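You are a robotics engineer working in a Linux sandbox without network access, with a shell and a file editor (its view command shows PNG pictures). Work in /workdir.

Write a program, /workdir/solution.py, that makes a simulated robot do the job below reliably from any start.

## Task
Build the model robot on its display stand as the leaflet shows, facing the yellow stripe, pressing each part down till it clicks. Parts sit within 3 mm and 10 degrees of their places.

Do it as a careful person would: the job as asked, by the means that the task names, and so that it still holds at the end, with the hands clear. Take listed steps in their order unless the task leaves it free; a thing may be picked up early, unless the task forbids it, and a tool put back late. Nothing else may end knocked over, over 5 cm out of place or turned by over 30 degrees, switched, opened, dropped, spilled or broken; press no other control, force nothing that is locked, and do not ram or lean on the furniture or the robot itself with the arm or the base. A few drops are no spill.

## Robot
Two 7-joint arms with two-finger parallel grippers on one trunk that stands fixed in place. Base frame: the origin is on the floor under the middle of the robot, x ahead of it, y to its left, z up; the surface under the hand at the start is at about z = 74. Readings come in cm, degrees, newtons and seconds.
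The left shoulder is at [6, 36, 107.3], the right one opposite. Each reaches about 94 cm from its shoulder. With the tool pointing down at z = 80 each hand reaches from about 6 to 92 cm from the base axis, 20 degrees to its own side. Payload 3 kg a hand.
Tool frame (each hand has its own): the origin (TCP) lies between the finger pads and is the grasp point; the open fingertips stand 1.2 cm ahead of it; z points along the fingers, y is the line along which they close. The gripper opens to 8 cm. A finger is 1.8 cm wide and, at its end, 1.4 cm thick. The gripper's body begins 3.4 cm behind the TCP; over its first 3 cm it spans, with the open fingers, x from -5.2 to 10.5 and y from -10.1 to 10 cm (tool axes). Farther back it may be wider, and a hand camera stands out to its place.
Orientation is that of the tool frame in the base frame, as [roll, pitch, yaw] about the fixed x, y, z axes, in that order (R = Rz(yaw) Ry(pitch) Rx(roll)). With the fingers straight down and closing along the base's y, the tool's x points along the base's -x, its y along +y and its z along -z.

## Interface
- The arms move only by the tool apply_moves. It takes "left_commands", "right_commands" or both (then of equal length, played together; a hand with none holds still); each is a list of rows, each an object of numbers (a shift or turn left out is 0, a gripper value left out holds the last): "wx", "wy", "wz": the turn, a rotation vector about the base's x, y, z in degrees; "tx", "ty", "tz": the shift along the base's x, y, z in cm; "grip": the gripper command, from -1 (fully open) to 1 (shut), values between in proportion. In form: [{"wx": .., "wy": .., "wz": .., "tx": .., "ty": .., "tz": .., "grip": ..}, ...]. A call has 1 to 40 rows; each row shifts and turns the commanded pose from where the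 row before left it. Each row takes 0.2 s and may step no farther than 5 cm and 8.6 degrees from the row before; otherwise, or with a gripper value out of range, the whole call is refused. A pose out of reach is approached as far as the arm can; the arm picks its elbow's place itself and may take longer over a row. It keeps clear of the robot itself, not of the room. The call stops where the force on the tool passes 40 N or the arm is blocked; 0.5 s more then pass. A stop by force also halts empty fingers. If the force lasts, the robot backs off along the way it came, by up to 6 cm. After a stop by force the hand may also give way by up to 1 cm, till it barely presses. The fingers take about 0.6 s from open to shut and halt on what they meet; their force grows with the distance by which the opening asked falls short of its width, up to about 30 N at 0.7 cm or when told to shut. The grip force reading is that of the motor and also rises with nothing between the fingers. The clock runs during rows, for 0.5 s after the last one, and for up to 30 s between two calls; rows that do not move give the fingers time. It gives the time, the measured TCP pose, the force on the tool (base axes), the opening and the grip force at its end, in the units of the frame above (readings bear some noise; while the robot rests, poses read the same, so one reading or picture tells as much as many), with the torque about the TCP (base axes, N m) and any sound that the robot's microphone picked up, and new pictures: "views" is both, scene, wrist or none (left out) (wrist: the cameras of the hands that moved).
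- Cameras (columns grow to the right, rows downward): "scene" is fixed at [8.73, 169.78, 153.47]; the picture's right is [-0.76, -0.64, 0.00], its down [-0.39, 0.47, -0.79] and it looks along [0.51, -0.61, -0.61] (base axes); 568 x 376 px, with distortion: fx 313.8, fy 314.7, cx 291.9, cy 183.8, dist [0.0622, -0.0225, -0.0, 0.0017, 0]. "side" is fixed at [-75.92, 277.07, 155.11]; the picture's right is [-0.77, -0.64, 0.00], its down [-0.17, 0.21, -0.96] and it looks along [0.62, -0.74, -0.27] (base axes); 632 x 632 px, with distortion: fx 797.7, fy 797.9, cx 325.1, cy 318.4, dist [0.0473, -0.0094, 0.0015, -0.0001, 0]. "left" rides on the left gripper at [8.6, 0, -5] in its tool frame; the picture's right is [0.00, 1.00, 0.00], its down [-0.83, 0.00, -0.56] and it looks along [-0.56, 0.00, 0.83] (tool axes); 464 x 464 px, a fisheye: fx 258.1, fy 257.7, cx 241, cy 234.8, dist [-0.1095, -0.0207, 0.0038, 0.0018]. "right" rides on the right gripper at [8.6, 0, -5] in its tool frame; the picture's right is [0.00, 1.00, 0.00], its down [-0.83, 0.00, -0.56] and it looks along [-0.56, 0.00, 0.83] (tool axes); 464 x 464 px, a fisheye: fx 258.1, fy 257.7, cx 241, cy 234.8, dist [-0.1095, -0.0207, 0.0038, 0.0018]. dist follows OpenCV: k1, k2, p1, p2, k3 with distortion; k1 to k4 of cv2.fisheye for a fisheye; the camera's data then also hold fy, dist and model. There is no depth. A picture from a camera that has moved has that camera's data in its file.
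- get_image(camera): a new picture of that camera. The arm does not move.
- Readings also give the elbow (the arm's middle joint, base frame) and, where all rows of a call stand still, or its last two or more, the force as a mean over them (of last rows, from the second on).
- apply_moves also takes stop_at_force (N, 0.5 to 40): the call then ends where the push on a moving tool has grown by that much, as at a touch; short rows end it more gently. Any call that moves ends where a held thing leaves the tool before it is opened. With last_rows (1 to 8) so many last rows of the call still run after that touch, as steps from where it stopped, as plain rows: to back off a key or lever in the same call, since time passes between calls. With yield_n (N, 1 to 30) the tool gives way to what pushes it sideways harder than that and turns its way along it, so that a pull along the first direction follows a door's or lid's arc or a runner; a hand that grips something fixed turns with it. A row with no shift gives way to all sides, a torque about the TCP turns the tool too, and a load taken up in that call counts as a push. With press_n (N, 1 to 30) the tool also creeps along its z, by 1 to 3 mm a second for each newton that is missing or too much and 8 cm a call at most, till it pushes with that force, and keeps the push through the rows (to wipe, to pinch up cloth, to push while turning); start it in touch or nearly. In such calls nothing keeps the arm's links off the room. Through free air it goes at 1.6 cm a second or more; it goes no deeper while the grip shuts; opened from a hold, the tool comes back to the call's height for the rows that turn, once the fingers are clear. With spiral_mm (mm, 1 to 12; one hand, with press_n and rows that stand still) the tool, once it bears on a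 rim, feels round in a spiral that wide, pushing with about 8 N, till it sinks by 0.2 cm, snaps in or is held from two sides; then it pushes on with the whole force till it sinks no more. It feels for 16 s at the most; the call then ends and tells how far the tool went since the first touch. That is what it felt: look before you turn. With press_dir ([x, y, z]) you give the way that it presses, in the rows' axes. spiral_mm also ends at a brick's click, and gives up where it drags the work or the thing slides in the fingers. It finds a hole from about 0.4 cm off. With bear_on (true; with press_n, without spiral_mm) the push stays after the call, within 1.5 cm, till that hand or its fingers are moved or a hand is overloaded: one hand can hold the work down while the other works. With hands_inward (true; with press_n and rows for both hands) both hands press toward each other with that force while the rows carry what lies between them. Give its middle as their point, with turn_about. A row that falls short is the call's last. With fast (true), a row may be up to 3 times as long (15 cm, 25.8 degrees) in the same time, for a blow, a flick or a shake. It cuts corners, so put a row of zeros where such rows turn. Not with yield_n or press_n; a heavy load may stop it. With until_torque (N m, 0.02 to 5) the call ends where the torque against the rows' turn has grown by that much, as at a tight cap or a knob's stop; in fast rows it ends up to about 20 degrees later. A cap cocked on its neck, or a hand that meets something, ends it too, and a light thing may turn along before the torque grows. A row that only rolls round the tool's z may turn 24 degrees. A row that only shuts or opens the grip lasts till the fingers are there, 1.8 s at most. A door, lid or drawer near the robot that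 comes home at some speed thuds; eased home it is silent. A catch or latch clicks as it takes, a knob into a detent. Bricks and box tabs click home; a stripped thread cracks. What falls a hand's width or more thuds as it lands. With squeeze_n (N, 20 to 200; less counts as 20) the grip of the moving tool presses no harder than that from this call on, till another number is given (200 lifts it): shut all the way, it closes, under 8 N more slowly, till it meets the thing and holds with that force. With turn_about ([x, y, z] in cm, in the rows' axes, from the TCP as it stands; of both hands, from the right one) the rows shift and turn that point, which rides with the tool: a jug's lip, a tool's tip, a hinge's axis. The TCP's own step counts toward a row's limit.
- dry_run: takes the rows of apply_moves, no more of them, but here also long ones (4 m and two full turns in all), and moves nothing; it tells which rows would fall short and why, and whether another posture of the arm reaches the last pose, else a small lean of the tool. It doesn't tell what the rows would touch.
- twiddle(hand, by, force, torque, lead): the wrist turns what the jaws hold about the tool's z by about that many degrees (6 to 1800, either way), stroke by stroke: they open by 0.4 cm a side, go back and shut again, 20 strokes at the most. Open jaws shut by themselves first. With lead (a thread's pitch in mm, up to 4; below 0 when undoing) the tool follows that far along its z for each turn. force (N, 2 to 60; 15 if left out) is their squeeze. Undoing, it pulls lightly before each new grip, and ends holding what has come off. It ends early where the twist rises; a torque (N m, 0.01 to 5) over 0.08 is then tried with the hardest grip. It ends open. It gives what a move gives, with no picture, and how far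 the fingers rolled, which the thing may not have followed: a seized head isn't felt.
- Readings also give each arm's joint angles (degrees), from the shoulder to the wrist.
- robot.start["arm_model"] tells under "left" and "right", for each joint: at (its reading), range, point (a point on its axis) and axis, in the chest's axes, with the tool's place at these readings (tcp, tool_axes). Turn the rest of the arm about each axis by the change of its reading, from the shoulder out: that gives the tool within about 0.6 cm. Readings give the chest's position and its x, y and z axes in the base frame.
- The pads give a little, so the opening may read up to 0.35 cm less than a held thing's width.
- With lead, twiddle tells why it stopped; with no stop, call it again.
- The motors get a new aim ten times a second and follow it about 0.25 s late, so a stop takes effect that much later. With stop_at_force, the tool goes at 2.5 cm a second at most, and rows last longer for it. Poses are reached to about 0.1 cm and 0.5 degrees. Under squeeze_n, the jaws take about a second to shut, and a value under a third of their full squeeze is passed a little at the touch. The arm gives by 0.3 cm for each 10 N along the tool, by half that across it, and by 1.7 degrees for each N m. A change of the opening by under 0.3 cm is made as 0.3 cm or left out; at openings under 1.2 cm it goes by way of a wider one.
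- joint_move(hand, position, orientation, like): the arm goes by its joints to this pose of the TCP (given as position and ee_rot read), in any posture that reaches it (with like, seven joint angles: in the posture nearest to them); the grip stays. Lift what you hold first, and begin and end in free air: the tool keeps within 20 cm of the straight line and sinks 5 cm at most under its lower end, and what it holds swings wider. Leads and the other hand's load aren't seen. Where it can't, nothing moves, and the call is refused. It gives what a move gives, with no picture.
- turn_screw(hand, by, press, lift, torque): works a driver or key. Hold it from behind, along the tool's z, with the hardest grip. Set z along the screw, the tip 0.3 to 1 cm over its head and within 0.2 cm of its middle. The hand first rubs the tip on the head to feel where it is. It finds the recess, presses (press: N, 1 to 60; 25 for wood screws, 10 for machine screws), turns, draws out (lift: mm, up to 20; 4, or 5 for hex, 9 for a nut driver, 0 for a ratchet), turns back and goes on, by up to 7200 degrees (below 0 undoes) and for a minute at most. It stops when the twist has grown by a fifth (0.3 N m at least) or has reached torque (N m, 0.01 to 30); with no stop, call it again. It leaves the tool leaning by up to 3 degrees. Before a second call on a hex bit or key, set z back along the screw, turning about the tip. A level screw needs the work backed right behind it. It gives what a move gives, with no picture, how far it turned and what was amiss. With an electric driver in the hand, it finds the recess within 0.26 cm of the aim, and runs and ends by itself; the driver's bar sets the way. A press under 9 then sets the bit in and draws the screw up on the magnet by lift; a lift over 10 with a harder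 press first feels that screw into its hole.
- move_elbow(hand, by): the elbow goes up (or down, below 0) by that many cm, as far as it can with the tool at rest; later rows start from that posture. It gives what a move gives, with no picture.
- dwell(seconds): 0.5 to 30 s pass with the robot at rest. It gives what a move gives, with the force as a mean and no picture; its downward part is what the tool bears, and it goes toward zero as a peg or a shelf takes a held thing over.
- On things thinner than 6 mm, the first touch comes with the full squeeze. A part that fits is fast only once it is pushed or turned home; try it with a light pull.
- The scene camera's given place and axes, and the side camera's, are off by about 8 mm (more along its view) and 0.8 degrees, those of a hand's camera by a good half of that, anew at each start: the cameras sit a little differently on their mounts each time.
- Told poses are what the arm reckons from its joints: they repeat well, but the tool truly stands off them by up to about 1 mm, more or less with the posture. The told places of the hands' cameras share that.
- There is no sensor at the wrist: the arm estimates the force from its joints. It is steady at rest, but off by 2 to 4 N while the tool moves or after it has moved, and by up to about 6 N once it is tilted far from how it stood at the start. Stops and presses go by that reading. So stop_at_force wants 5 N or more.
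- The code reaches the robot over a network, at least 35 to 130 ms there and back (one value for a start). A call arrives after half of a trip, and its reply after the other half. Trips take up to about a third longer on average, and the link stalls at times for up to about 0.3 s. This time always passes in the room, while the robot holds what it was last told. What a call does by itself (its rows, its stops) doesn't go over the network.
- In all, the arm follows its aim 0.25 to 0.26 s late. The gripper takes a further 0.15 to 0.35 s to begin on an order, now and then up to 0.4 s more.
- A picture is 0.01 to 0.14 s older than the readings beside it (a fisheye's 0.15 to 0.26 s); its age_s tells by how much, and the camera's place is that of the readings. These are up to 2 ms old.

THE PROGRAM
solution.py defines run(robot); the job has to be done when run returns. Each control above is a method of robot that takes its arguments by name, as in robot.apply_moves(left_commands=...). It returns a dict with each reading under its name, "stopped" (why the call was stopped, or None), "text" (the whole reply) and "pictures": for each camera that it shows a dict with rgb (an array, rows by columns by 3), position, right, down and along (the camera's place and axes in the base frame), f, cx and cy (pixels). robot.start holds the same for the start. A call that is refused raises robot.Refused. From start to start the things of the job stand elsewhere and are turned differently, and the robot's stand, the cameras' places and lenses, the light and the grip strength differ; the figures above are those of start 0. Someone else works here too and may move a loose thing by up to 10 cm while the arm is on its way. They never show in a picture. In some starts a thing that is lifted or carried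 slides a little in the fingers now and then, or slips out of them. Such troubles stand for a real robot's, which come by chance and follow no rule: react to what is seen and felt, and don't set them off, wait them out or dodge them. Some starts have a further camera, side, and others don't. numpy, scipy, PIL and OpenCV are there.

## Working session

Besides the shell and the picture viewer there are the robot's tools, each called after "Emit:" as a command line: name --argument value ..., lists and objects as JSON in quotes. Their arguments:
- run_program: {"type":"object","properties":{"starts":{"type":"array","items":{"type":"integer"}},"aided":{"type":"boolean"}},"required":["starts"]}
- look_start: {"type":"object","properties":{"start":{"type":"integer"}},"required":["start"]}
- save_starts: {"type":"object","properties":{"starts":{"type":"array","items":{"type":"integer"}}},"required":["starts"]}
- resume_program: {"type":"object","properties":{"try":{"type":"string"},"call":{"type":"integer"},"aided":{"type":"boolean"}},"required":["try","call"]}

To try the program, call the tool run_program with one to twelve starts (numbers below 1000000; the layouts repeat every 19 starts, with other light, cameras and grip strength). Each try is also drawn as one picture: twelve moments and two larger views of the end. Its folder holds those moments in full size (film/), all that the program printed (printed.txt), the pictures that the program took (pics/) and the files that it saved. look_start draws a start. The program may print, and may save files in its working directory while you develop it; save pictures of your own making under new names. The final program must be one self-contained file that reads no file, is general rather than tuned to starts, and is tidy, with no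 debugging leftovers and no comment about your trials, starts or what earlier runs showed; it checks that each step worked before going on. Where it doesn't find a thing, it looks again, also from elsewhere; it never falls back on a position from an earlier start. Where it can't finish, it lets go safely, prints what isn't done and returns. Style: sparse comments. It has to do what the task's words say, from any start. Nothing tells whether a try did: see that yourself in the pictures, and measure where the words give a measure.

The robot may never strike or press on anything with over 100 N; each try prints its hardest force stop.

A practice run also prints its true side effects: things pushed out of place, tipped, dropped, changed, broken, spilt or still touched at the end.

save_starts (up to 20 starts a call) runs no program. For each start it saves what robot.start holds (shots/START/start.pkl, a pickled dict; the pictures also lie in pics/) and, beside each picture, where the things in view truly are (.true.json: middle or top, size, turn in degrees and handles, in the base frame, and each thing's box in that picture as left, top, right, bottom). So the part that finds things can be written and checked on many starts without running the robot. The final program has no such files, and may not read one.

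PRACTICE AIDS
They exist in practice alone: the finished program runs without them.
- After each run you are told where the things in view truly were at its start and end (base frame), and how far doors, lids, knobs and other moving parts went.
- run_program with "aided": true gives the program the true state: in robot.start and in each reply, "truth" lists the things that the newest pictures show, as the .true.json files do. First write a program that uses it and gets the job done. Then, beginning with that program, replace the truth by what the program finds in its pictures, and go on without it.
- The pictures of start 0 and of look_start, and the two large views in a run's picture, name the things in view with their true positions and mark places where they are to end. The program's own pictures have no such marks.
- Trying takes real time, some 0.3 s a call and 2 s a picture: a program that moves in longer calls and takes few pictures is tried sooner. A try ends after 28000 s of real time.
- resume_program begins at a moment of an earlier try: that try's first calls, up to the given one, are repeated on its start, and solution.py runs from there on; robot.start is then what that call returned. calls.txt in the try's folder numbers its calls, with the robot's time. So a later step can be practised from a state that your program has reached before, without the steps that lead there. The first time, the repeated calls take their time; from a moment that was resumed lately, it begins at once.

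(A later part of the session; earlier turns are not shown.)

```bash
cd /workdir; cat src/a_geo.py src/b_shapes.py
```

```text
"""Builds the model robot on its display stand, part by part as the leaflet shows.

Lengths are in cm. Poses are 4 x 4 matrices. A part's frame has its origin in its socket,
x toward the model's green side, y toward its back and z up.
"""
import itertools
from collections import namedtuple
from functools import cached_property, lru_cache

import cv2
import numpy as np
from scipy import ndimage
from scipy.spatial import ConvexHull
from scipy.spatial.transform import Rotation

X, Y, Z = np.eye(3)
HANDS = ('left', 'right')
SIDE = {'left': 1, 'right': -1}
OTHER = {'left': 'right', 'right': 'left'}


class Trouble(Exception):
    """A step did not work out as planned."""


class NoWay(Trouble):
    """A move was not begun because no free way for it was found."""


class Moved(Trouble):
    """The stand is not where it was last seen."""


class Unsure(Trouble):
    """It is not clear how a part sits in the hand."""


class Lost(Trouble):
    """The work cannot go on."""


# ---------------------------------------------------------------- geometry

def norm(v):
    return np.linalg.norm(v, axis=-1)


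def unit(v):
    return v / (norm(v)[..., None] + 1e-12)


def frame(R=np.eye(3), p=np.zeros(3)):
    R, p = np.asarray(R, float), np.asarray(p, float)
    T = np.zeros(np.broadcast_shapes(R.shape[:-2], p.shape[:-1]) + (4, 4))
    T[..., :3, :3], T[..., :3, 3], T[..., 3, 3] = R, p, 1
    return T


def shift(p):
    return frame(p=p)


def placed(T, position):
    return frame(T[..., :3, :3], position)


def turn(axis, degrees):
    return frame(Rotation.from_rotvec(np.multiply.outer(np.radians(degrees), axis)).as_matrix())


def twist(x):
    return frame(Rotation.from_rotvec(x[3:6]).as_matrix(), x[:3])


def untwist(T):
    return np.concatenate([T[..., :3, 3], Rotation.from_matrix(T[..., :3, :3]).as_rotvec()], -1)


def inv(T):
    R = np.swapaxes(T[..., :3, :3], -1, -2)
    return frame(R, -(R @ T[..., :3, 3:])[..., 0])


def apply(T, points):
    moved = points @ np.swapaxes(T[..., :3, :3], -1, -2)
    return moved + (T[:3, 3] if T.ndim == 2 else T[..., None, :3, 3])


def angle(a, b):
    return np.degrees(np.arccos(np.clip((unit(a) * unit(b)).sum(-1), -1, 1)))


def swing(a, b):
    """The least turn that takes direction a to direction b."""
    axis = np.cross(a, b)
    if norm(axis) < 1e-6:
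        axis = np.cross(a, X if abs(a[0]) < .9 else Y)
    return turn(unit(axis), angle(a, b))


def heading(T):
    return np.degrees(np.arctan2(T[1, 0], T[0, 0]))


def apart(A, B, point=np.zeros(3)):
    """Distance at a point of the body, and angle, between two of its poses."""
    return norm(apply(A, point) - apply(B, point)), np.degrees(norm(untwist(inv(A) @ B)[3:]))


def lattice(*axes):
    return np.stack(np.meshgrid(*axes, indexing='ij'), -1).reshape(-1, len(axes))


def solve(residual, size, scale, stiffness, rounds=3, pull=None):
    """Robust Gauss-Newton from zero; stiffness weighs the unknowns, or else pull(x)."""
    pull = pull or (lambda x: x)
    x, steps = np.zeros(size), 1e-5 * np.eye(size)
    for _ in range(rounds):
        r, d = residual(x), pull(x)
        J = np.stack([residual(x + e) - r for e in steps], 1) * 1e5
        K = np.stack([pull(x + e) - d for e in steps], 1) * 1e5
        weight = 1 / (1 + (r / scale) ** 2)
        x = x - np.linalg.solve((J.T * weight) @ J + (K.T * stiffness) @ K + 1e-6 * np.eye(size),
                                J.T @ (weight * r) + K.T @ (stiffness * d))
    return x
from a_geo import *


# ---------------------------------------------------------------- shapes

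DARK, GREY, WHITE, ORANGE, RED, GREEN, YELLOW, TEAL, WOOD, BLUE = range(10)
Solid = namedtuple('Solid', 'colour corners rounded')


def block(colour, x0, x1, y0, y1, z0, z1, radius=0.):
    low, high = np.array([x0, y0, z0], float), np.array([x1, y1, z1], float)
    bevel = np.minimum(.586 * radius, .45 * (high - low))
    signs = lattice(*[(-1, 1)] * 3)
    corners = np.vstack([(low + high) / 2 + signs * ((high - low) / 2 - bevel * (1 - e)) for e in np.eye(3)])
    return Solid(colour, np.unique(corners.round(6), axis=0), radius > 0)


def rod(colour, u, v, *rings, axis=2):
    """A round solid through rings of (place along the axis, radius)."""
    a = np.arange(16) * np.pi / 8
    corners = np.vstack([np.c_[u + r * np.cos(a), v + r * np.sin(a), np.full(16, w)] for w, r in rings])
    return Solid(colour, np.roll(corners, (axis + 1) % 3, 1), True)


def slab(colour, outline, w0, w1, axis=2):
    corners = np.array([(u, v, w) for u, v in outline for w in (w0, w1)], float)
    return Solid(colour, np.roll(corners, (axis + 1) % 3, 1), False)


def peg(x, y, z):
    return block(GREY, x - .33, x + .33, y - .33, y + .33, z, z + .68)


def red_twin(solids):
    return [Solid(RED if s.colour == GREEN else s.colour, s.corners * (-1, 1, 1), s.rounded) for s in solids]


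class Shape:
    """A body made of convex solids, with points along its edges."""

    def __init__(self, solids, step=.2):
        self.solids, planes, edges = solids, [], []
        for index, solid in enumerate(solids):
            hull = ConvexHull(solid.corners)
            faces = hull.equations
            planes.append(faces[np.unique(faces.round(4) + 0., axis=0, return_index=True)[1]])
            for face, neighbours in enumerate(hull.neighbors):
                for k, other in enumerate(neighbours):
                    if other > face and faces[face, :3] @ faces[other, :3] < .999:
                        a, b = solid.corners[np.delete(hull.simplices[face], k)]
                        count = max(1, round(norm(b - a) / step))
                        rest = (*unit(b - a), *faces[face, :3], *faces[other, :3], norm(b - a) / count, index)
                        edges += [(*(a + (b - a) * (i + .5) / count), *rest) for i in range(count)]
        self.points, self.along, self.face_a, self.face_b, rest = np.split(np.array(edges), (3, 6, 9, 12), 1)
        self.length, self.owner = rest[:, 0], rest[:, 1].astype(int)
        self.planes = planes
        self.colours = np.array([s.colour for s in solids])
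        self.rounded = np.array([s.rounded for s in solids])
        self.bounds = np.array([np.c_[s.corners.min(0), s.corners.max(0)].ravel() for s in solids])
        self.corners = np.vstack([s.corners for s in solids])
        self.middle = (self.corners.min(0) + self.corners.max(0)) / 2
        self.radius = norm(self.corners - self.middle).max()

    def cast(self, origin, rays):
        """Where the rays first hit, in ray lengths (inf for a miss), which solid, and its normal there."""
        origin = np.broadcast_to(origin, rays.shape)
        depth, which, normal = np.full(len(rays), np.inf), np.zeros(len(rays), int), np.zeros((len(rays), 3))
        rays = np.where(np.abs(rays) < 1e-9, 1e-9, rays)
        for index, (planes, bounds) in enumerate(zip(self.planes, self.bounds)):
            a, b = (bounds[0::2] - origin) / rays, (bounds[1::2] - origin) / rays
            i = np.flatnonzero(np.minimum(a, b).max(1) < np.minimum(np.maximum(a, b).min(1), depth))
            if len(i):
                slope = rays[i] @ planes[:, :3].T + 1e-12
                t = -(origin[i] @ planes[:, :3].T + planes[:, 3]) / slope
                entry, leave = np.where(slope < 0, t, -np.inf), np.where(slope < 0, np.inf, t).min(1)
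                near = entry.max(1)
                hit = (near <= leave) & (near > 0) & (near < depth[i])
                depth[i[hit]], which[i[hit]], normal[i[hit]] = near[hit], index, planes[entry[hit].argmax(1), :3]
        return depth, which, normal

    def outline(self, eye):
        """Edge points seen from the eye: their indices, outward directions, and the colours in and out (-1: none)."""
        rays = self.points - eye
        a, b = (rays * self.face_a).sum(1) < 0, (rays * self.face_b).sum(1) < 0
        i = np.flatnonzero(a != b)
        rays = rays[i]
        out = unit(np.cross(self.along[i], rays))
        out *= np.sign((out * (self.face_a[i] + self.face_b[i])).sum(1) + 1e-9)[:, None]
        depth, which, _ = self.cast(eye, np.vstack([rays - .015 * out, rays + .01 * out, rays + .08 * out]))
        depth, which = depth.reshape(3, -1), which.reshape(3, -1)
        seen = np.isfinite(depth[0]) & (which[0] == self.owner[i]) & (depth[1] > 1 - .06 / norm(rays))
        beyond = np.where(np.isfinite(depth[2]), self.colours[which[2]], -1)
        return i[seen], out[seen], self.colours[which[0]][seen], beyond[seen]


def plinth(inset, z):
    corners = [(7 - inset, 3.5 - .4 * inset), (4.5 - .4 * inset, 6 - inset)]
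    return [(x * a, y * b, z) for x, y in corners for a in (-1, 1) for b in (-1, 1)]


LEG = [block(DARK, -1.38, 1.38, -3, 1.76, 0, 1.2, .12), block(ORANGE, -1.26, 1.26, -1.27, 1.45, 1.2, 4.57, .3),
       block(WHITE, -.87, .87, -.87, 1.07, 4.57, 6.78, .25), peg(0, 0, 6.8),
       block(ORANGE, -1.1, 1.1, -2.92, -1.75, 1.2, 1.36, .1), block(GREEN, -.88, .88, -1.8, -1.25, 3.24, 4.98, .2),
       block(GREEN, 1.25, 1.77, -.6, 1.06, 1.82, 3.8, .15)]
ARM = [block(GREY, -.7, 3.1, -.98, .98, 0, 1.3, .1), peg(2, 0, 1.3), block(WHITE, 1.31, 2.89, -.78, .78, -2.75, 0, .15),
       block(ORANGE, 1.05, 3.15, -3.15, 1.15, -4.55, -2.78, .2), block(GREEN, .97, 3.23, -3.78, -3.13, -4.57, -2.75, .05),
       block(DARK, 1.25, 2.95, -5.58, -3.82, -4.45, -2.9, .1), peg(2.1, -4.7, -2.9)]
GUARD = [block(GREEN, -1.37, 1.37, -1.47, 1.47, 0, 1.56, .3), block(WHITE, -.9, .9, -1, 1, 1.56, 1.62)]
SOLIDS = {
    'stand': [Solid(DARK, np.array(plinth(.15, -1.4) + plinth(0, -1.22) + plinth(0, -.18) + plinth(.15, 0)), True),
              block(GREEN, 4, 5.2, -.8, .8, 0, .03), block(RED, -5.2, -4, -.8, .8, 0, .03),
              block(YELLOW, -4, 4, -5.5, -4.3, 0, .03), peg(2.1, 0, 0), peg(-2.1, 0, 0)],
    'green leg': LEG, 'red leg': red_twin(LEG),
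    'waist': [block(GREY, -3.17, 3.17, -1.38, 1.58, 0, 1.69, .2), peg(0, 0, 1.7),
              block(ORANGE, -.75, .75, -1.76, -1.38, .18, 1.6, .1), block(WHITE, 1.22, 2.78, -1.49, -1.38, .4, 1.4, .05),
              block(WHITE, -2.78, -1.22, -1.49, -1.38, .4, 1.4, .05)],
    'chest': [block(DARK, -1.8, 1.8, -1.4, 1.4, 0, 1.2, .1), block(ORANGE, -2.47, 2.47, -1.87, 1.57, 1.2, 4.37, .35),
              peg(0, 0, 4.4), block(GREEN, 2.47, 4.3, -.89, .89, 1.9, 2.68, .08), peg(3.5, 0, 2.7),
              block(RED, -4.3, -2.47, -.89, .89, 1.9, 2.68, .08), peg(-3.5, 0, 2.7),
              block(GREY, -.88, .88, 1.4, 3.5, .5, 1.3, .08), peg(0, 2.75, 1.3),
              block(TEAL, -1.2, 1.2, -1.98, -1.87, 2.31, 3.73)],
    'backpack': [block(GREY, -1.87, 1.87, -1, 1, 0, 3.16, .15), block(YELLOW, -.7, .7, 1, 1.11, .78, 2.56),
                 rod(DARK, 1.1, .12, (3.16, .58), (4.56, .58)), rod(DARK, -1.1, .12, (3.16, .58), (4.56, .58))],
    'green arm': ARM, 'red arm': red_twin(ARM),
    'head': [block(WHITE, -1.46, 1.46, -1.37, 1.37, 0, 2.57, .25), rod(GREY, 0, 0, (2.57, .3), (3.12, .3)),
             rod(ORANGE, 0, 1.42, (1.46, .6), (1.59, .6), axis=0), rod(ORANGE, 0, 1.42, (-1.59, .6), (-1.46, .6), axis=0),
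             block(TEAL, -1.18, 1.18, -1.47, -1.37, 1.12, 1.95)],
    'beacon': [rod(DARK, 0, 0, (0, .8), (.72, .8)), rod(YELLOW, 0, 0, (.72, .78), (1.3, .78), (1.7, .58), (1.97, .25))],
    'green guard': GUARD, 'red guard': red_twin(GUARD),
    'shield': [block(GREY, -.77, .77, -1.1, .7, 0, 1.38, .08),
               slab(WHITE, [(2.97, -1.98), (2.97, 1.98), (-1.55, 1.98), (-3.05, 1), (-3.05, -1), (-1.55, -1.98)], -1.5, -1.1, axis=1)],
    'mallet': [block(DARK, -.68, .68, -.68, .68, 0, 1.38, .08), rod(GREY, 0, 0, (1.38, .32), (4.02, .32)),
               block(YELLOW, -.78, .78, -1.47, 1.47, 4.02, 5.57, .12)],
}
SHAPES = {name: Shape(solids) for name, solids in SOLIDS.items()}

# The leaflet's order, with each part's socket in the stand's frame.
SEATS = {'green leg': (2.1, 0, 0), 'red leg': (-2.1, 0, 0), 'waist': (0, 0, 6.8), 'chest': (0, 0, 8.5),
         'backpack': (0, 2.75, 9.8), 'green arm': (3.5, 0, 11.2), 'red arm': (-3.5, 0, 11.2), 'head': (0, 0, 12.9),
         'beacon': (0, 0, 15.5), 'green guard': (5.5, 0, 12.5), 'red guard': (-5.5, 0, 12.5),
         'shield': (5.6, -4.7, 8.3), 'mallet': (-5.6, -4.7, 8.3)}

# A push far from the model's middle would prise its waist off. The free hand takes that load at one of
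# these spots, propping the model up (1) or holding its other side down (-1).
BRACES = {'green arm': [(-3.5, 0, 11.88, -1), (-1.8, 0, 12.87, -1)], 'red arm': [(5.5, 0, 13.18, -1)],
          'green guard': [(6.6, 0, 6.65, 1), (-5.5, 0, 13.18, -1)], 'red guard': [(-6.6, 0, 6.65, 1), (5.5, 0, 14.12, -1)],
          'shield': [(6.45, -4.9, 6.75, 1), (6.45, -4.5, 6.75, 1), (6.73, -3.6, 6.63, 1)],
          'mallet': [(-6.45, -5.1, 6.75, 1), (-6, -5.58, 6.75, 1), (-6.45, -4.5, 6.75, 1)]}
UNBRACED = 4  # how far from the middle a push may do without a brace if none can be reached


def lever(name):
    return norm(SEATS[name][:2])


def symmetries(name):
    period = {'beacon': 15, 'mallet': 180, 'green guard': 180, 'red guard': 180}.get(name, 360)
    return turn(Z, np.arange(0, 360, period))


@lru_cache(None)
def rests(name, steadiness):
    """The poses on the plane z = 0, with the middle over the origin, from which a part takes so many degrees to tip."""
    shape = SHAPES[name]
    volumes = [ConvexHull(solid.corners).volume for solid in shape.solids]
    centre = np.average([solid.corners.mean(0) for solid in shape.solids], 0, volumes)
    hull = ConvexHull(shape.corners)
    found = []
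    for face in hull.equations[np.argsort(-(hull.equations @ np.r_[centre, 1]))]:
        foot = centre - (face @ np.r_[centre, 1]) * face[:3]
        touching = shape.corners[shape.corners @ face[:3] + face[3] > -.01]
        T = swing(face[:3], -Z)
        edges = ConvexHull(apply(T, touching)[:, :2]).equations
        steady = np.degrees(np.arctan2(-(edges @ np.r_[apply(T, foot)[:2], 1]).max(), norm(centre - foot)))
        twins = symmetries(name)[:, :3, :3] @ -face[:3]
        if steady > steadiness and all(angle(twins, U[2, :3]).min() > 20 for U in found):
            found.append(shift([*-apply(T, shape.middle)[:2], -face[3]]) @ T)
    return found if name != 'stand' else [shift(1.4 * Z)]
```

```bash
cd /workdir; cat src/c_vision.py
```

```text
from b_shapes import *


# ---------------------------------------------------------------- pictures

# Colour class, then mean and spread of log(R / G), log(B / G) and log(G), each relative to the mat.
PALETTE = np.array([
    (DARK, .26, -.22, -.85, .08, .09, .35), (DARK, .27, -.23, -.3, .05, .05, .25),
    (GREY, .25, -.23, -.3, .06, .06, .27), (GREY, .25, -.22, .25, .045, .05, .25),
    (WHITE, .32, -.35, .35, .045, .05, .27), (WHITE, .3, -.33, .85, .045, .05, .22),
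    (ORANGE, .76, -.93, -.37, .07, .19, .3), (ORANGE, .74, -1, .33, .07, .19, .28),
    (RED, 1.15, -.24, -.9, .22, .11, .3), (RED, 1.15, -.31, -.3, .22, .09, .3),
    (GREEN, -.28, -.68, -.3, .18, .13, .3), (GREEN, -.32, -.72, .28, .13, .11, .27),
    (YELLOW, .45, -1.2, .25, .06, .2, .33), (YELLOW, .42, -1.17, .75, .05, .2, .22), (TEAL, -.6, -.23, -.05, .27, .07, .35),
    (WOOD, .53, -.58, -.26, .045, .06, .3), (WOOD, .48, -.52, .42, .055, .08, .28),
    (BLUE, 0, 0, -.25, .05, .05, .3), (BLUE, 0, 0, .05, .045, .045, .22), (BLUE, .04, -.06, .4, .05, .05, .25)])


def camera_pose(picture):
    u, _, v = np.linalg.svd(np.array([picture[k] for k in ('right', 'down', 'along')], float).T)
    return frame(u @ v, picture['position'])


def bluish(rgb):
    r, g, b = np.moveaxis(rgb, -1, 0)
    return (b > 1.3 * r) & (b > 1.08 * g) & (g > 1.1 * r) & (b > 25)


class View:
    """A hand camera's picture. odds holds, for each pixel, the share of each colour class."""

    def __init__(self, picture, screens=()):
        self.pose = self.told = camera_pose(picture)
        self.focal, self.centre = np.array([picture['f'], picture['fy']]), np.array([picture['cx'], picture['cy']])
        self.bend = np.r_[np.array(picture['dist'], float)[::-1], 1]
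        self.rgb = picture['rgb'].astype(np.float32)
        self.screens = list(screens)
        mat = self.rgb[bluish(self.rgb)]
        tone = np.log(cv2.GaussianBlur(self.rgb, (0, 0), .6) + 8)
        tone -= np.log((np.median(mat, 0) if len(mat) > 3000 else (55, 85, 120)) + np.float32(8))
        self.tone = np.stack([tone[..., 0] - tone[..., 1], tone[..., 2] - tone[..., 1], tone[..., 1]], -1)
        self.odds = np.zeros((BLUE + 1,) + self.rgb.shape[:2], np.float32)
        for colour, *numbers in PALETTE:
            mean, spread = np.float32(numbers).reshape(2, 3)
            self.odds[int(colour)] += (1 + (((self.tone - mean) / spread) ** 2).sum(-1) / 8) ** -5.5 / spread.prod()
        self.odds /= self.odds.sum(0) + .02
        self.odds[[DARK, GREY]] += .3 * self.odds[[GREY, DARK]]

    @property
    def eye(self):
        return self.pose[:3, 3]

    def project(self, points, pose=None):
        pose = self.pose if pose is None else pose
        local = (points - pose[:3, 3]) @ pose[:3, :3]
        radial = norm(local[..., :2]) + 1e-9
        theta = np.arctan2(radial, local[..., 2])
        bent = theta * np.polyval(self.bend, np.minimum(theta ** 2, 2))
        return local[..., :2] * (bent / radial)[..., None] * self.focal + self.centre

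    def inside(self, pixels):
        limit = np.array(self.rgb.shape[1::-1]) - 6
        return (norm(pixels - self.centre) < .9 * self.focal[0]) & ((pixels > 5) & (pixels < limit)).all(-1)

    def sample(self, image, pixels, mode=cv2.INTER_LINEAR):
        flat = pixels.reshape(-1, 2).astype(np.float32)
        padded = np.vstack([flat, np.zeros((512 - len(flat) % 512, 2), np.float32)]).reshape(-1, 512, 2)
        values = cv2.remap(image, padded, None, mode).reshape((-1,) + image.shape[2:])
        return values[:len(flat)].reshape(pixels.shape[:-1] + image.shape[2:])

    def share(self, colours, pixels):
        """The odds of each pixel's own colour class."""
        height, width = self.rgb.shape[:2]
        stacked = np.clip(pixels, 0, (width - 1, height - 1)) + colours[..., None] * (0, height)
        return self.sample(self.odds.reshape(-1, width), stacked)

    def evidence(self, colours, pixels):
        return np.log((self.share(colours, pixels) + .03) / .2)

    def clear(self, points, bodies=()):
        """Which points are in the picture with no hand or given body, as (shape, pose), in front of them."""
        free = self.inside(self.project(points))
        for shape, T in [(s, self.pose @ local) for s, local in self.screens] + list(bodies):
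            local = inv(T)
            eye = apply(local, self.eye)
            free[free] = shape.cast(eye, apply(local, points[free]) - eye)[0] > .995
        return free


# ---------------------------------------------------------------- the mat's grid

def grid_samples():
    along_x = lattice(np.arange(-11, 12, 2), np.arange(-42, 43, 2), [0.])
    along_y = lattice(np.arange(-10, 11, 2), np.arange(-43, 44, 2), [0.])
    along = np.vstack([np.tile(X, (len(along_x), 1)), np.tile(Y, (len(along_y), 1))])
    points = np.vstack([along_x, along_y])
    return np.vstack([points - .4 * along, points + .4 * along]), np.vstack([along, along])


GRID, GRID_ALONG = grid_samples()


def grid_marks(view, mat, reach):
    """Points of the mat's lines, the pixels where the lines are seen near them, and the lines' normals."""
    points, along = apply(mat, GRID), GRID_ALONG @ mat[:3, :3].T
    across, pixels = np.cross(along, Z), view.project(points)
    tangent = (view.project(points + .01 * along) - pixels) * 100
    normal = unit(tangent[:, ::-1] * (1, -1))
    scale = (normal * (view.project(points + .01 * across) - pixels)).sum(1) * 100
    i = np.flatnonzero(view.inside(pixels) & (np.abs(scale) > 5) & (norm(tangent) > 4))
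    steps, window, rank = np.arange(-reach - .3, reach + .301, .025), np.arange(25), np.arange(len(i))
    strip = (points[i, None, None] + across[i, None, None] * steps[:, None, None]
             + along[i, None, None] * np.array([[-.25], [0], [.25]]))
    colour = view.sample(view.rgb, view.project(strip)).mean(2)
    light = ndimage.gaussian_filter1d(colour[..., 1], 2, axis=1)
    ridge = light[:, 12:-12] - np.maximum(light[:, :-24], light[:, 24:])
    j = ridge.argmax(1)
    before, after, height = colour[rank, j], colour[rank, j + 24], ridge[rank, j]
    bump = light[rank[:, None], j[:, None] + window]
    bump = bump - bump[:, :1] - (bump[:, -1:] - bump[:, :1]) * window / 24
    bump = np.maximum(bump - .35 * bump.max(1, keepdims=True), 0)
    offset = steps[j] + .025 * (bump * window).sum(1) / (bump.sum(1) + 1e-6)
    good = (bluish(before) & bluish(after) & (height > .12 * before[:, 1] + 2)
            & (np.abs(before - after)[:, 1] < .6 * height) & (j > 0) & (j < ridge.shape[1] - 1))
    i = i[good]
    return GRID[i], view.project(points[i] + across[i] * offset[good, None]), normal[i]


def misses(view, marks, T, pose=None):
    """Pixels by which the marked points of a body at T miss their lines."""
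    return ((view.project(apply(T, marks[0]), pose) - marks[1]) * marks[2]).sum(1)


def pin(view, mat):
    """Corrects the camera's pose by the grid."""
    start, stiffness = view.pose, np.repeat([60, 1e5], 3)
    for reach in (.45, .25):
        marks = grid_marks(view, mat, reach)
        if len(marks[0]) > 30:
            view.pose = view.pose @ twist(solve(lambda x: misses(view, marks, mat, view.pose @ twist(x)), 6, .5,
                                                stiffness, pull=lambda x: untwist(inv(start) @ view.pose @ twist(x))))


# ---------------------------------------------------------------- fitting shapes

GAMMA = 1.8  # blur acts on the light, not on the pixel values


def edge_marks(view, shape, T, reach, bodies=()):
    """Outline points of a shape, the pixels where edges of fitting colours lie near them, and weighted normals."""
    i, out, inner, outer = shape.outline(apply(inv(T), view.eye))
    points, out = apply(T, shape.points[i]), out @ T[:3, :3].T
    keep = (inner != outer) & view.clear(points + .12 * out, bodies) & view.clear(points - .12 * out, bodies)
    i, points, out, inner, outer = (a[keep] for a in (i, points, out, inner, outer))
    pixels = view.project(points)
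    tangent = (view.project(points + .01 * shape.along[i] @ T[:3, :3].T) - pixels) * 100
    span, tangent = shape.length[i] * norm(tangent), unit(tangent)
    normal = tangent[:, ::-1] * (1, -1)
    normal *= np.sign((normal * (view.project(points + .01 * out) - pixels)).sum(1))[:, None]
    steps, rank = np.arange(-reach - 3, reach + 3.01, .5), np.arange(len(i))
    strip = pixels[:, None] + normal[:, None] * steps[:, None]
    colour = view.sample(view.rgb, strip[:, :, None] + tangent[:, None, None] * [[-1], [0], [1]], cv2.INTER_CUBIC).mean(2)
    light = (np.maximum(colour, 0) + 4) ** GAMMA
    slope = norm(ndimage.gaussian_filter1d(light, 1.2, axis=1, order=1) * light.mean(1, keepdims=True) ** (1 / GAMMA - 1))
    own = view.share(inner[:, None], strip) - (outer >= 0)[:, None] * view.share(outer[:, None], strip)
    drop = np.clip(ndimage.correlate1d(own, np.r_[[.25] * 4, [0] * 5, [-.25] * 4], axis=1), 0, 1)
    peak = (slope >= np.roll(slope, 1, 1)) & (slope >= np.roll(slope, -1, 1))
    merit = peak * slope / (slope + 8) * (drop + .12)
    j = (merit * np.exp(-.4 * (steps / reach) ** 2))[:, 6:-6].argmax(1) + 6
    a, b, c = (slope[rank, j + k] for k in (-1, 0, 1))
    offset = steps[j] + .5 * np.clip(.5 * (a - c) / np.minimum(a - 2 * b + c, -1e-6), -1, 1)
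    weight = merit[rank, j] * span / 3
    return shape.points[i], pixels + normal * offset[:, None], normal * np.sqrt(weight)[:, None], span / 3


def fit(views, shape, T, reaches=(7, 5, 3, 2, 1.5), bodies=(), slack=(1, 1, 1, 20, 20, 20), axes=np.eye(4), anchor=None):
    """Fits a shape's pose to pictures. slack is how far (cm, degrees) it may be off its anchor, in the given axes."""
    anchor = T if anchor is None else anchor
    pivot = placed(axes, apply(anchor, shape.middle))
    stiffness, back = (np.array(slack) * np.repeat([1, np.pi / 180], 3)) ** -2., inv(pivot)
    for reach in reaches:
        marks = [edge_marks(view, shape, T, reach, bodies) for view in views]

        def moved(x):
            return pivot @ twist(x) @ back @ T

        def residual(x):
            pose = moved(x)
            return np.concatenate([misses(view, m, pose) for view, m in zip(views, marks)])

        T = moved(solve(residual, 6, reach / 5, stiffness, 2, lambda x: untwist(back @ moved(x) @ inv(anchor) @ pivot)))
    return T


class Likeness(namedtuple('Likeness', 'quality size')):
    @property
    def score(self):
        return (self.quality - .2) * self.size


def likeness(views, shape, T, bodies=()):
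    """How well a shape's colours and edges agree with the pictures. Small solids count for more than their area."""
    count = len(shape.solids)
    colour, area = np.zeros(count), np.full(count, 1e-6)
    edges = length = 1e-6
    for view in views:
        eye = apply(inv(T), view.eye)
        ticks = np.linspace(-1.05, 1.05, 48) * shape.radius
        spots = apply(placed(swing(Z, eye - shape.middle), shape.middle), lattice(ticks, ticks, [0.]))
        depth, which, _ = shape.cast(eye, spots - eye)
        hit = np.isfinite(depth)
        points = apply(T, eye + (spots - eye)[hit] * depth[hit, None])
        free = view.clear(points, bodies)
        which, cell = which[hit][free], (ticks[1] - ticks[0]) ** 2 / len(views)
        colour += np.bincount(which, view.evidence(shape.colours[which], view.project(points[free])), count) * cell
        area += np.bincount(which, minlength=count) * cell
        marks = edge_marks(view, shape, T, 1.5, bodies)
        weight = norm(marks[2]) ** 2
        edges += (weight * np.exp(-misses(view, marks, T) ** 2 / (weight + 1e-9))).sum()
        length += marks[3].sum()
    size = np.sqrt(area).sum()
    return Likeness((colour / np.sqrt(area)).sum() / size / 3 + edges / length, size)


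# ---------------------------------------------------------------- finding things on the desk

CELL, LEVEL, BARE = .3, .4, BLUE + 1


class Sweep:
    """Evidence for each colour at each place and height over a stretch of the desk, from several pictures."""

    def __init__(self, views, low, high, ground, bodies=(), cell=CELL):
        self.cell = cell
        xs, ys = (np.arange(a - 10, b + 10, cell) for a, b in zip(low, high))
        self.places = lattice(xs, ys, [0.])
        self.places[:, 2] = ground(self.places)
        self.stride = len(ys)
        self.volume = np.zeros((BARE + 1, 20, len(self.places)), np.float32)
        count = np.full(self.volume.shape[1:], .05, np.float32)
        for view in views:
            i = np.flatnonzero(angle(view.eye - self.places, Z) < 58)
            i = i[view.clear(self.places[i] + Z, bodies)]
            weight = np.float32(unit(view.eye - self.places[i])[:, 2] ** 4)
            points = self.places[i] + np.arange(20)[:, None, None] * LEVEL * Z
            pixels = view.project(points)
            for colour in range(WOOD):
                self.volume[colour][:, i] += weight * view.sample(view.odds[colour], pixels)
            count[:, i] += weight
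            bare = view.sample(view.odds[WOOD] + view.odds[BLUE], pixels[0])
            self.volume[BARE, 0, i] = np.maximum(self.volume[BARE, 0, i], bare)
        self.volume[:WOOD] = np.log((self.volume[:WOOD] / count + .04) / .2) - .6 * self.volume[BARE, 0]
        self.volume[BARE] -= 1
        self.within = ((self.places[:, :2] >= low) & (self.places[:, :2] <= high)).all(1)

    def cover(self, things, height):
        """Rules out the places that these boxes take up at a height over the ground."""
        for T, half in zip(*things):
            i = np.flatnonzero(self.within & (norm(self.places - T[:3, 3]) < norm(half) + 1))
            self.within[i[(np.abs(apply(inv(T), self.places[i] + height * Z)) < half).all(1)]] = False

    def guesses(self, name, count):
        """The likeliest distinct poses of a part at rest, spread over its ways to rest."""
        shape, found = SHAPES[name], []
        flat, size = self.volume.ravel(), len(self.places)
        signs = self.volume[np.unique(shape.colours), 2:14].max((0, 1)).reshape(-1, self.stride) > .5
        cells = np.flatnonzero(self.within & ndimage.maximum_filter(signs, int(shape.radius / 2 / self.cell) * 2 + 1).ravel())
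        for way, (rest, points, colours, weights) in enumerate(templates(name) if len(cells) else ()):
            for yaw in np.arange(0, 360, 15):
                spot = np.rint(apply(turn(Z, yaw), points) / (self.cell, self.cell, LEVEL)).astype(int)
                index = (colours * 20 + np.minimum(spot[:, 2], 19)) * size + spot[:, 0] * self.stride + spot[:, 1]
                rough = flat[index[::4] + cells[:, None]] @ weights[::4]
                best = cells[np.argsort(-rough)[:400]]
                scores = flat[index + best[:, None]] @ weights
                for _ in range(3):
                    k = scores.argmax()
                    found.append([scores[k], way, shift(self.places[best[k]]) @ turn(Z, yaw) @ rest])
                    scores[norm(self.places[best] - self.places[best[k]]) < 2.5] = -np.inf
        chosen = []
        while len(chosen) < count and (found := [f for f in found if f[0] > 0]):
            _, way, T = max(found, key=lambda f: f[0])
            chosen.append(T)
            middle = apply(T, shape.middle)
            for f in found:
                near = norm(apply(f[2], shape.middle) - middle) < 1.5
                f[0] *= 0 if near and alike(name, T, f[2], 1.5, 40) else (.93 if near else 1) * (.93 if f[1] == way else 1)
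        return chosen


def alike(name, A, B, distance, degrees):
    """Whether two poses of a part are near the same, its symmetry aside."""
    turned = np.degrees(norm(untwist(inv(A) @ B @ symmetries(name))[:, 3:])).min()
    return turned < degrees and apart(A, B, SHAPES[name].middle)[0] < distance


@lru_cache(None)
def templates(name):
    """For each way a part can rest: its top's points with their colours, and a ring of bare desk round it."""
    found = []
    for rest in rests(name, -5 if name == 'beacon' else 4):
        shape = SHAPES[name]
        step = shape.radius / 11
        ticks = np.arange(-14, 15) * step
        above = lattice(ticks, ticks, [20.])
        depth, which, _ = shape.cast(apply(inv(rest), above), np.tile(-rest[2, :3], (len(above), 1)))
        top = np.isfinite(depth)
        ring = np.abs(ndimage.distance_transform_edt(~top.reshape(29, 29)).ravel() - 2) < .5
        above[:, 2] = np.where(top, 20 - depth, 0)
        keep = top | ring
        colours = np.where(top, shape.colours[which], BARE)[keep]
        found.append((rest, above[keep], colours, np.float32(step / np.sqrt(np.bincount(colours)[colours]))))
    return found


def settled(views, shape, T, bodies=()):
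    """The nearest views that show a shape, and its pose fitted to them from a rough guess."""
    middle = apply(T, shape.middle)
    seeing = [view for view in views if view.clear(middle[None], bodies)[0] and angle(view.eye - middle, Z) < 60]
    seeing = sorted(seeing, key=lambda view: norm(view.eye - middle))[:3]
    if seeing:
        coarse = 200 / norm(seeing[0].eye - middle)
        T = fit(seeing, shape, T, (coarse * .8, coarse * .6, coarse * .4, 3, 2, 1.5), bodies, (1, 1, .3, 12, 12, 20))
    return seeing, T


# ---------------------------------------------------------------- calibration

MAT_TOP, MAT_THICKNESS = 74.8, .8


def spot_stand(views, low, high, shape=SHAPES['stand']):
    """The pose of the stand, with what is built on it, or None."""
    best, least = None, .45
    for T in Sweep(views, low, high, lambda points: MAT_TOP, cell=.6).guesses('stand', 3):
        seeing, T = settled(views, shape, T)
        quality = likeness(seeing, shape, T).quality
        if quality > least:
            best, least = T, quality
    return best


def calibrate_by_stand(views, stands):
    """The camera's place on its mount and the stand's pose, from the stand as each view sees it."""
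    corners = SHAPES['stand'].corners
    seen = [view.project(apply(T, corners)) for view, T in zip(views, stands)]
    start = placed(turn(Z, heading(stands[0])), [*np.mean(stands, 0)[:2, 3], MAT_TOP + 1.4])

    def residual(x):
        points = apply(start @ twist(np.r_[x[6:9], 0, 0, x[9]]), corners)
        return np.concatenate([(view.project(points, view.told @ twist(x[:6])) - pixels).ravel()
                               for view, pixels in zip(views, seen)])

    x = solve(residual, 10, 4, np.array([5, 5, 2, 1e5, 1e5, 1e5, 0, 0, 100, 0]), 8)
    return twist(x[:6]), start @ twist(np.r_[x[6:9], 0, 0, x[9]])


def desk_map(views, places, colours):
    """The mean odds of some colours at places on the desk."""
    total = count = 1e-6
    for view in views:
        weight = view.clear(places) * unit(view.eye - places)[:, 2] ** 4
        total = total + weight * view.sample(view.odds[list(colours)].sum(0), view.project(places))
        count = count + weight
    return total / count * (count > .02)


def find_mat(views, stand):
    xs, ys = np.arange(-32, 28, .2), np.arange(-64, 64, .2)
    places = lattice(xs, ys, [-1.4]) + stand[:3, 3]
    blue = ndimage.binary_opening((desk_map(views, places, [BLUE]) > .5).reshape(len(xs), -1), iterations=2)
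    labels, count = ndimage.label(ndimage.binary_closing(blue, iterations=3))
    points = places[labels.ravel() == np.bincount(labels.ravel(), minlength=2)[1:].argmax() + 1]
    if len(points) < 10000:
        raise Trouble('the mat is not in view')
    centre, size, degrees = cv2.minAreaRect(np.float32(points[:, :2]))
    return placed(turn(Z, (degrees + 45) % 90 - 45), [*centre, stand[2, 3] - 1.4])


def calibrate_by_grid(views, fix, mat):
    """Refines the camera's place on its mount, and the mat's pose as this arm tells it."""
    for reach, stiffness in ((.7, 300), (.5, 30), (.3, 1), (.3, 1)):
        for view in views:
            view.pose = view.told @ fix
        marks = [grid_marks(view, mat, reach) for view in views]

        def residual(x):
            return np.concatenate([misses(view, m, mat @ twist(x[6:]), view.pose @ twist(x[:6]))
                                   for view, m in zip(views, marks)])

        x = solve(residual, 12, 1 + 3 * reach, np.array([1, 1, 1, 1e3, 1e3, 1e3, 0, 0, 10, 1e5, 1e5, 0]) * stiffness)
        fix, mat = fix @ twist(x[:6]), mat @ twist(x[6:])
    return fix, mat
```

```bash
cd /workdir; cat src/d_arm.py
```

```text
from c_vision import *


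# ---------------------------------------------------------------- arms

class Chain:
    """Kinematics of one arm, for many poses at once."""

    def __init__(self, model, chest):
        self.axes = unit(np.array(model['axis'], float))
        self.points = np.array(model['point']) + chest
        self.at = np.radians(model['at'])
        self.low, self.high = np.radians(model['range']).T
        self.tool = frame(np.array(model['tool_axes']).T, np.array(model['tcp']) + chest)
        self.cross = [np.cross(np.eye(3), a) for a in self.axes]

    def forward(self, q):
        R, p = np.tile(np.eye(3), (len(q), 1, 1)), np.zeros((len(q), 3))
        axes, points = [], []
        for j, K in enumerate(self.cross):
            axes.append(R @ self.axes[j])
            points.append(R @ self.points[j] + p)
            a = (q[:, j] - self.at[j])[:, None, None]
            R = R @ (np.eye(3) + np.sin(a) * K + (1 - np.cos(a)) * K @ K)
            p = points[-1] - R @ self.points[j]
        return frame(R, p) @ self.tool, np.stack(axes, 1), np.stack(points, 1)

    def inverse(self, goals):
        """Elbow-up joint angles (degrees), and the degrees left to the nearest limit."""
        q = np.tile(np.radians([0., 25, 0, 105, 0, 50, 0]), (len(goals), 1))
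        out = goals[:, :3, 3] - 20 * goals[:, :3, 2] - self.points[0]
        q[:, 0] = np.arctan2(out[:, 1], out[:, 0]) * self.axes[0, 2]
        for step in range(24):
            T, axes, points = self.forward(q)
            for joint, column in ((4, 2), (5, 2), (6, 0)) if step < 4 else ():
                now, wanted = (np.cross(axes[:, joint], pose[:, :3, column]) for pose in (T, goals))
                q[:, joint] += np.arctan2((np.cross(now, wanted) * axes[:, joint]).sum(1), (now * wanted).sum(1) + .02)
                T, axes, points = self.forward(q)
            spin = Rotation.from_matrix(goals[:, :3, :3] @ T[:, :3, :3].transpose(0, 2, 1)).as_rotvec()
            error = np.hstack([goals[:, :3, 3] - T[:, :3, 3], 25 * spin])
            J = np.concatenate([np.cross(axes, T[:, None, :3, 3] - points), 25 * axes], 2)
            drift = np.zeros_like(q)
            if step < 18:
                drift[:, 2] = -.4 * q[:, 2]
                drift[:, 5] = np.maximum(.25 - q[:, 5], 0)
            wanted = error - (drift[:, None] @ J)[:, 0]
            damped = J.transpose(0, 2, 1) @ J + (20 if step < 8 else 1) * np.eye(6)
            dq = drift + (J @ np.linalg.solve(damped, wanted[..., None]))[..., 0]
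            q += dq / np.maximum(1, np.abs(dq).max(1, keepdims=True) / .5)
            q[:, :6] = np.clip(q[:, :6], self.low[:6], self.high[:6])
        middle = (self.low[6] + self.high[6]) / 2
        q[:, 6] = (q[:, 6] - middle + np.pi) % (2 * np.pi) - np.pi + middle
        room = np.degrees(np.minimum(q - self.low, self.high - q))
        room[:, 3] = np.minimum(room[:, 3], np.degrees(q[:, 3]) - 32)
        return np.degrees(q), np.where(norm(error) < .3, room.min(1), -1.)


# ---------------------------------------------------------------- collisions

Boxes = namedtuple('Boxes', 'pose half')


def boxes(bounds, T=np.eye(4)):
    """Boxes from rows of x0, x1, y0, y1, z0, z1 in the frame or frames T."""
    bounds = np.asarray(bounds, float)
    low, high = bounds[..., 0::2], bounds[..., 1::2]
    pose = T[..., None, :, :] @ shift((low + high) / 2)
    return Boxes(pose, np.broadcast_to((high - low) / 2, pose.shape[:-2] + (3,)))


def joined(*sets):
    return Boxes(np.concatenate([s.pose for s in sets], -3), np.concatenate([s.half for s in sets], -2))


def hull(S):
    """Middles and half sizes of upright boxes round the boxes S."""
    return np.float32(S.pose[..., :3, 3]), np.float32(np.abs(S.pose[..., :3, :3]) @ S.half[..., None])[..., 0]


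def bottom(S):
    return np.subtract(*hull(S))[..., 2].min(-1)


def gaps(A, B, cap=3.):
    """For each row of the boxes A, the least gap to the boxes B (one set, or one for each row)."""
    (a, ra), (b, rb) = hull(A), hull(B)
    near = True
    for k in range(3):
        near = near & (np.abs(a[:, :, None, k] - b[..., None, :, k]) < ra[:, :, None, k] + rb[..., None, :, k] + cap)
    least = np.full(len(a), cap)
    pairs = np.argwhere(near)
    for first in range(0, len(pairs), 20000):
        n, i, j = pairs[first:first + 20000].T
        j = (n, j) if b.ndim == 3 else j
        T = inv(A.pose[n, i]) @ B.pose[j]
        own, other = np.broadcast_to(np.eye(3), (len(n), 3, 3)), T[:, :3, :3].transpose(0, 2, 1)
        edges = unit(np.cross(own[:, :, None], other[:, None]).reshape(-1, 9, 3) + 1e-7)
        axes = np.concatenate([own, other, edges], 1)
        gap = (np.abs(axes @ T[:, :3, 3:]) - np.abs(axes) @ A.half[n, i][..., None]
               - np.abs(axes @ T[:, :3, :3]) @ B.half[j][..., None])
        np.minimum.at(least, n, gap.max((1, 2)))
    return least


FINGER = np.array([(-.9, .9, 0, 1.45, -.6, 1.2), (-1, 1, 0, 2, -1.4, -.6), (-1.05, 1.05, 0, 2.55, -3.4, -1.4)])
PALM = np.array([(-3.2, 3.2, -6, 6, -11.5, -3.4), (-2.6, 2.6, -10.2, 10.2, -10.5, -3.4),
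                 (-5.3, -3, -1.7, 1.7, -8.4, -4.8), (7.4, 11.1, -1.7, 1.7, -8.6, -4.6),
                 (3, 8.5, -1.2, 1.2, -10, -6.5), (-4.5, 4.5, -4.5, 4.5, -26, -11.5), (-3.5, 3.5, -9, 9, -15.5, -11.5)])
FINGER_SHAPE, PALM_SHAPE = (Shape([block(DARK, *bounds) for bounds in part], 20) for part in (FINGER, PALM))


def screens(T, width):
    """A gripper as shapes that hide things from a camera."""
    return [(PALM_SHAPE, T)] + [(FINGER_SHAPE, T @ turn(Z, side) @ shift(width / 2 * Y)) for side in (0, 180)]


def gripper(T, width, slack=0.):
    """The boxes of a gripper whose fingers sweep from width to width + slack."""
    half = np.broadcast_to(width, T.shape[:-2])[..., None, None] / 2
    one = FINGER + half * [0, 0, 1, 1, 0, 0] + np.array([0, 0, 0, slack / 2, 0, 0])
    two = one[..., [0, 1, 3, 2, 4, 5]] * [1, 1, -1, -1, 1, 1]
    return joined(boxes(np.concatenate([one, two], -2), T), boxes(PALM, T))


def links(chain, q):
    """The boxes of wrist and forearm."""
    _, axes, points = chain.forward(np.radians(q))
    parts, sense = [], np.sign(((points[:, 3] - points[:, 5]) * axes[:, 4]).sum(1))[:, None]
    for along, bounds in ((unit(points[:, 6] - points[:, 5]), [(-5.5, 13.5, -5.5, 5.5, -5.5, 5.5)]),
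                          (axes[:, 4] * sense, [(-5.5, 40, -6, 6, -6.5, 6.5), (-4.8, 26, -4.8, 4.8, -12.5, 12.5)])):
        R = np.stack([along, np.cross(axes[:, 5], along), axes[:, 5]], 2)
        parts.append(boxes(bounds, frame(R, points[:, 5])))
    return joined(*parts)


# ---------------------------------------------------------------- motion

DOWN = frame(np.diag([-1., 1, -1]))
STILL = [{}, {}]
EMPTY = .15  # what shut jaws read at most with nothing between them


def route(A, B, vias=(), extra=0., step=2.5):
    """Poses from A to B through vias (x, y, z, share of the turn done); the tool rolls by extra degrees more."""
    tilt = swing(A[:3, 2], B[:3, 2])
    roll = heading(inv(tilt @ A) @ B) + extra
    tilt = untwist(tilt)[3:]
    knots, samples = np.array([(*A[:3, 3], 0), *vias, (*B[:3, 3], 1)]), []
    for a, b in zip(knots, knots[1:]):
        if norm(b - a) > 1e-6 or not vias:
            count = max(norm(b[:3] - a[:3]) / step, (b[3] - a[3]) * (np.degrees(norm(tilt)) + abs(roll)) / 8)
            samples += [*np.linspace(a, b, int(count) + 2)[1:], b]
    samples = np.array(samples or knots)
    share = samples[:, 3]
    poses = frame(Rotation.from_rotvec(share[:, None] * tilt).as_matrix()) @ A @ turn(Z, share * roll)
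    return placed(poses, samples[:, :3])


def detours(a, b, side, back):
    """Sets of vias from a to b, the shortest first."""
    found = {}
    for height, aside, share in itertools.product((0, 83, 88, 93, 99, 104), lattice((0, -back), (0, 14)), (.5, 0, 1)):
        up, over = np.maximum(a, (-999, -999, height)), np.maximum(b, (-999, -999, height))
        middle = (up + over) / 2 + (aside[0], aside[1] * side, 0)
        vias = ((*up, 0), (*middle, share), (*over, 1))
        found[vias] = norm(np.diff([a, up, middle, over, b], axis=0)).sum() + 8 * abs(share - .5)
    return [()] + sorted(found, key=found.get)


def rows(start, poses):
    before = np.concatenate([start[None], poses[:-1]])
    spin = Rotation.from_matrix(poses[:, :3, :3] @ before[:, :3, :3].transpose(0, 2, 1)).as_rotvec(degrees=True)
    steps = np.hstack([poses[:, :3, 3] - before[:, :3, 3], spin])
    return [dict(zip(('tx', 'ty', 'tz', 'wx', 'wy', 'wz'), map(float, step))) for step in steps]


Load = namedtuple('Load', 'name pose width')


class Rig:
    """The two hands with their cameras.

    fix corrects a camera's place on its mount. base takes a hand's told poses to true ones;
    offset does so as the last picture of the mat's grid showed it.
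    """

    def __init__(self, robot):
        self.robot, self.state, self.heard = robot, robot.start, ''
        chest = np.array(self.state['chest position'])
        self.chain = {hand: Chain(self.state['arm_model'][hand], chest) for hand in HANDS}
        self.mount = {hand: inv(self.told(hand)) @ camera_pose(self.state['pictures'][hand]) for hand in HANDS}
        self.fix, self.base, self.offset = ({hand: np.eye(4) for hand in HANDS} for _ in range(3))
        self.load, self.mat, self.dropped = dict.fromkeys(HANDS), None, None

    def call(self, control, **arguments):
        try:
            self.state = {**self.state, **getattr(self.robot, control)(**arguments)}
        except self.robot.Refused as refusal:
            raise Trouble(f'{control} was refused: {refusal}')
        self.heard += ' '.join(line for line in self.state['text'].splitlines() if line.startswith('heard'))
        for hand, load in self.load.items():
            if load and self.width(hand) < max(load.width / 2 - .3, EMPTY):
                self.dropped, self.load[hand] = self.part(hand), None
                raise Trouble(f'the {load.name} slipped out of the {hand} hand')

    def clicks(self):
        """How many joints were heard to click home, less those heard to come apart."""
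        return self.heard.count('snap') - self.heard.count('pop')

    def told(self, hand):
        R = Rotation.from_euler('xyz', self.state[hand + '_ee_rot'], degrees=True).as_matrix()
        return frame(R, self.state[hand + '_position'])

    def tool(self, hand):
        return self.offset[hand] @ self.told(hand)

    def width(self, hand):
        return self.state[hand + '_gripper_width']

    def force(self, hand):
        return np.array(self.state[hand + '_force'])

    def joints(self, hand):
        return np.array(self.state[hand + '_joint angles'])

    def posture(self, hand):
        """The joint angles that the collision checks assume for the hand's pose, and how far the arm is off them."""
        q = self.chain[hand].inverse(self.told(hand)[None])[0][0]
        return q, np.abs(q - self.joints(hand)).max()

    def look(self, hand):
        self.call('get_image', camera=hand)
        picture, back = self.state['pictures'][hand], inv(self.mount[hand] @ self.fix[hand])
        other = back @ inv(self.tool(hand)) @ self.tool(OTHER[hand])
        view = View(picture, screens(back, self.width(hand)) + screens(other, self.width(OTHER[hand])))
        view.pose = self.base[hand] @ view.told @ self.fix[hand]
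        if self.mat is not None:
            pin(view, self.mat)
            self.offset[hand] = view.pose @ inv(view.told @ self.fix[hand])
        return view

    def part(self, hand):
        return self.tool(hand) @ self.load[hand].pose

    def send(self, hand, steps, **options):
        for first in range(0, len(steps), 40):
            self.call('apply_moves', **{hand + '_commands': steps[first:first + 40]}, **options)
            if self.state['stopped']:
                break

    def grip(self, hand, width):
        self.send(hand, [{'grip': float(1 - min(width, 8) / 4)}])
        return self.width(hand)

    def line(self, hand, goal, step=2., **options):
        """Moves straight to the goal; tells whether the tool got there."""
        start = self.tool(hand)
        self.send(hand, rows(start, route(start, goal, step=step)) + STILL, **options)
        distance, degrees = apart(self.tool(hand), goal)
        return distance < .4 and degrees < 2

    def nudge(self, shifts, count=1):
        """Shifts the aims of one or both hands together, in so many rows."""
        self.call('apply_moves', **{hand + '_commands': [dict(zip(('tx', 'ty', 'tz'), map(float, by / count)))] * count
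                                    for hand, by in shifts.items()})

    def settle(self, hand, goal, point=np.zeros(3), within=.07):
        """Takes out what is left of a move, as judged at a point of the tool."""
        for _ in range(3):
            distance, degrees = apart(self.tool(hand), goal, point)
            if distance < within and degrees < .6:
                break
            start = self.tool(hand)
            self.send(hand, rows(start, (start @ twist(.7 * untwist(inv(start) @ goal)))[None]) + STILL)

    def body(self, hand, poses, q):
        parts = [gripper(poses, self.width(hand)), links(self.chain[hand], q)]
        if self.load[hand]:
            parts.append(boxes(SHAPES[self.load[hand].name].bounds, poses @ self.load[hand].pose))
        return joined(*parts)

    def standing(self, hand):
        return Boxes(*(a[0] for a in self.body(hand, self.tool(hand)[None], self.joints(hand)[None])))

    def rolls(self, hand, start, goal):
        """The extra rolls with which the last joint stays within its range."""
        chain, found = self.chain[hand], []
        for extra in (0, -360, 360):
            poses = np.concatenate([start[None], route(start, goal, extra=extra, step=8)])
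            last = np.unwrap(np.r_[self.joints(hand)[6], chain.inverse(poses)[0][:, 6]], period=360)[-1]
            if chain.low[6] < np.radians(last) < chain.high[6]:
                found.append(extra)
        return found

    def find_way(self, hand, goal, obstacles):
        start, chain = self.tool(hand), self.chain[hand]
        obstacles, refusals = joined(obstacles, self.standing(OTHER[hand])), 0
        ways = detours(start[:3, 3], goal[:3, 3], SIDE[hand], 4 if self.load[hand] else 12)
        for extra, vias in itertools.product(self.rolls(hand, start, goal), ways):
            poses = np.concatenate([start[None], route(start, goal, vias, extra)])
            q, room = chain.inverse(poses)
            if room[2:].min(initial=room[-1]) < 0:
                continue
            gap = gaps(self.body(hand, poses, q), obstacles, 2.)
            gone = np.r_[0, np.cumsum(norm(np.diff(poses[:, :3, 3], axis=0)))]
            if (gap < np.minimum(np.minimum(gap[0] + gone / 5, gap[-1] + (gone[-1] - gone) / 5), 1.8) - .1).any():
                continue
            sparse = poses[np.unique(np.linspace(1, len(poses) - 1, 40).astype(int))]
            try:
                if 'short' not in self.robot.dry_run(**{hand + '_commands': rows(start, sparse)})['text']:
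                    return poses
            except self.robot.Refused:
                continue
            refusals += 1
            if refusals == 5:
                break
        return None

    def travel(self, hand, goal, obstacles):
        poses = self.find_way(hand, goal, obstacles)
        if poses is None:
            raise NoWay(f'the {hand} hand finds no free way')
        self.send(hand, rows(poses[0], poses[1:]) + STILL)
        distance, degrees = apart(self.tool(hand), goal)
        if self.state['stopped'] or distance > 1 or degrees > 4:
            raise Trouble(f'the {hand} hand did not arrive')

    def stances(self, hand, target, distance, slants, obstacles):
        """Free tool poses from which the hand's camera has the target well in view, with their costs."""
        yaw, pitch, around, slant = lattice(np.arange(-180, 180, 20), (-15, 0, 15, 30), np.arange(0, 360, 30),
                                            slants).T
        sight = (turn(Z, around) @ turn(Y, -slant))[:, :3, :3] @ -Z
        poses = turn(Z, yaw) @ turn(Y, -pitch) @ DOWN
        poses[:, :3, 3] = target - distance * sight - poses[:, :3, :3] @ self.mount[hand][:3, 3]
        aside = angle((poses @ self.mount[hand])[:, :3, :3] @ (0, -.2, 1), sight)
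        keep = aside < 24
        poses, sight, cost = poses[keep], sight[keep], (aside[keep] / 20) ** 2 + np.abs(pitch[keep]) / 30
        q, room = self.chain[hand].inverse(poses)
        free = gaps(self.body(hand, poses, q), joined(obstacles, self.standing(OTHER[hand]))) > 2
        across = unit(np.cross(sight, Z))
        rays = boxes([(-.5, .5, -.5, .5, -distance, -min(distance - 1, 9))],
                     frame(np.stack([across, np.cross(sight, across), sight], 2), target))
        cost += 4 * (gaps(rays, obstacles, .1) < 0) + np.maximum(30 - room, 0) / 15
        cost += np.abs(q - self.joints(hand)).sum(1) / 150
        keep = free & (room > 10)
        return poses[keep], sight[keep], cost[keep]

    def take(self, hand, poses, cost, obstacles):
        """Goes to the cheapest of the poses that it finds a way to."""
        for i in np.argsort(cost)[:6]:
            try:
                return self.travel(hand, poses[i], obstacles)
            except NoWay:
                pass
        raise NoWay(f'the {hand} hand finds no place to look from')
```

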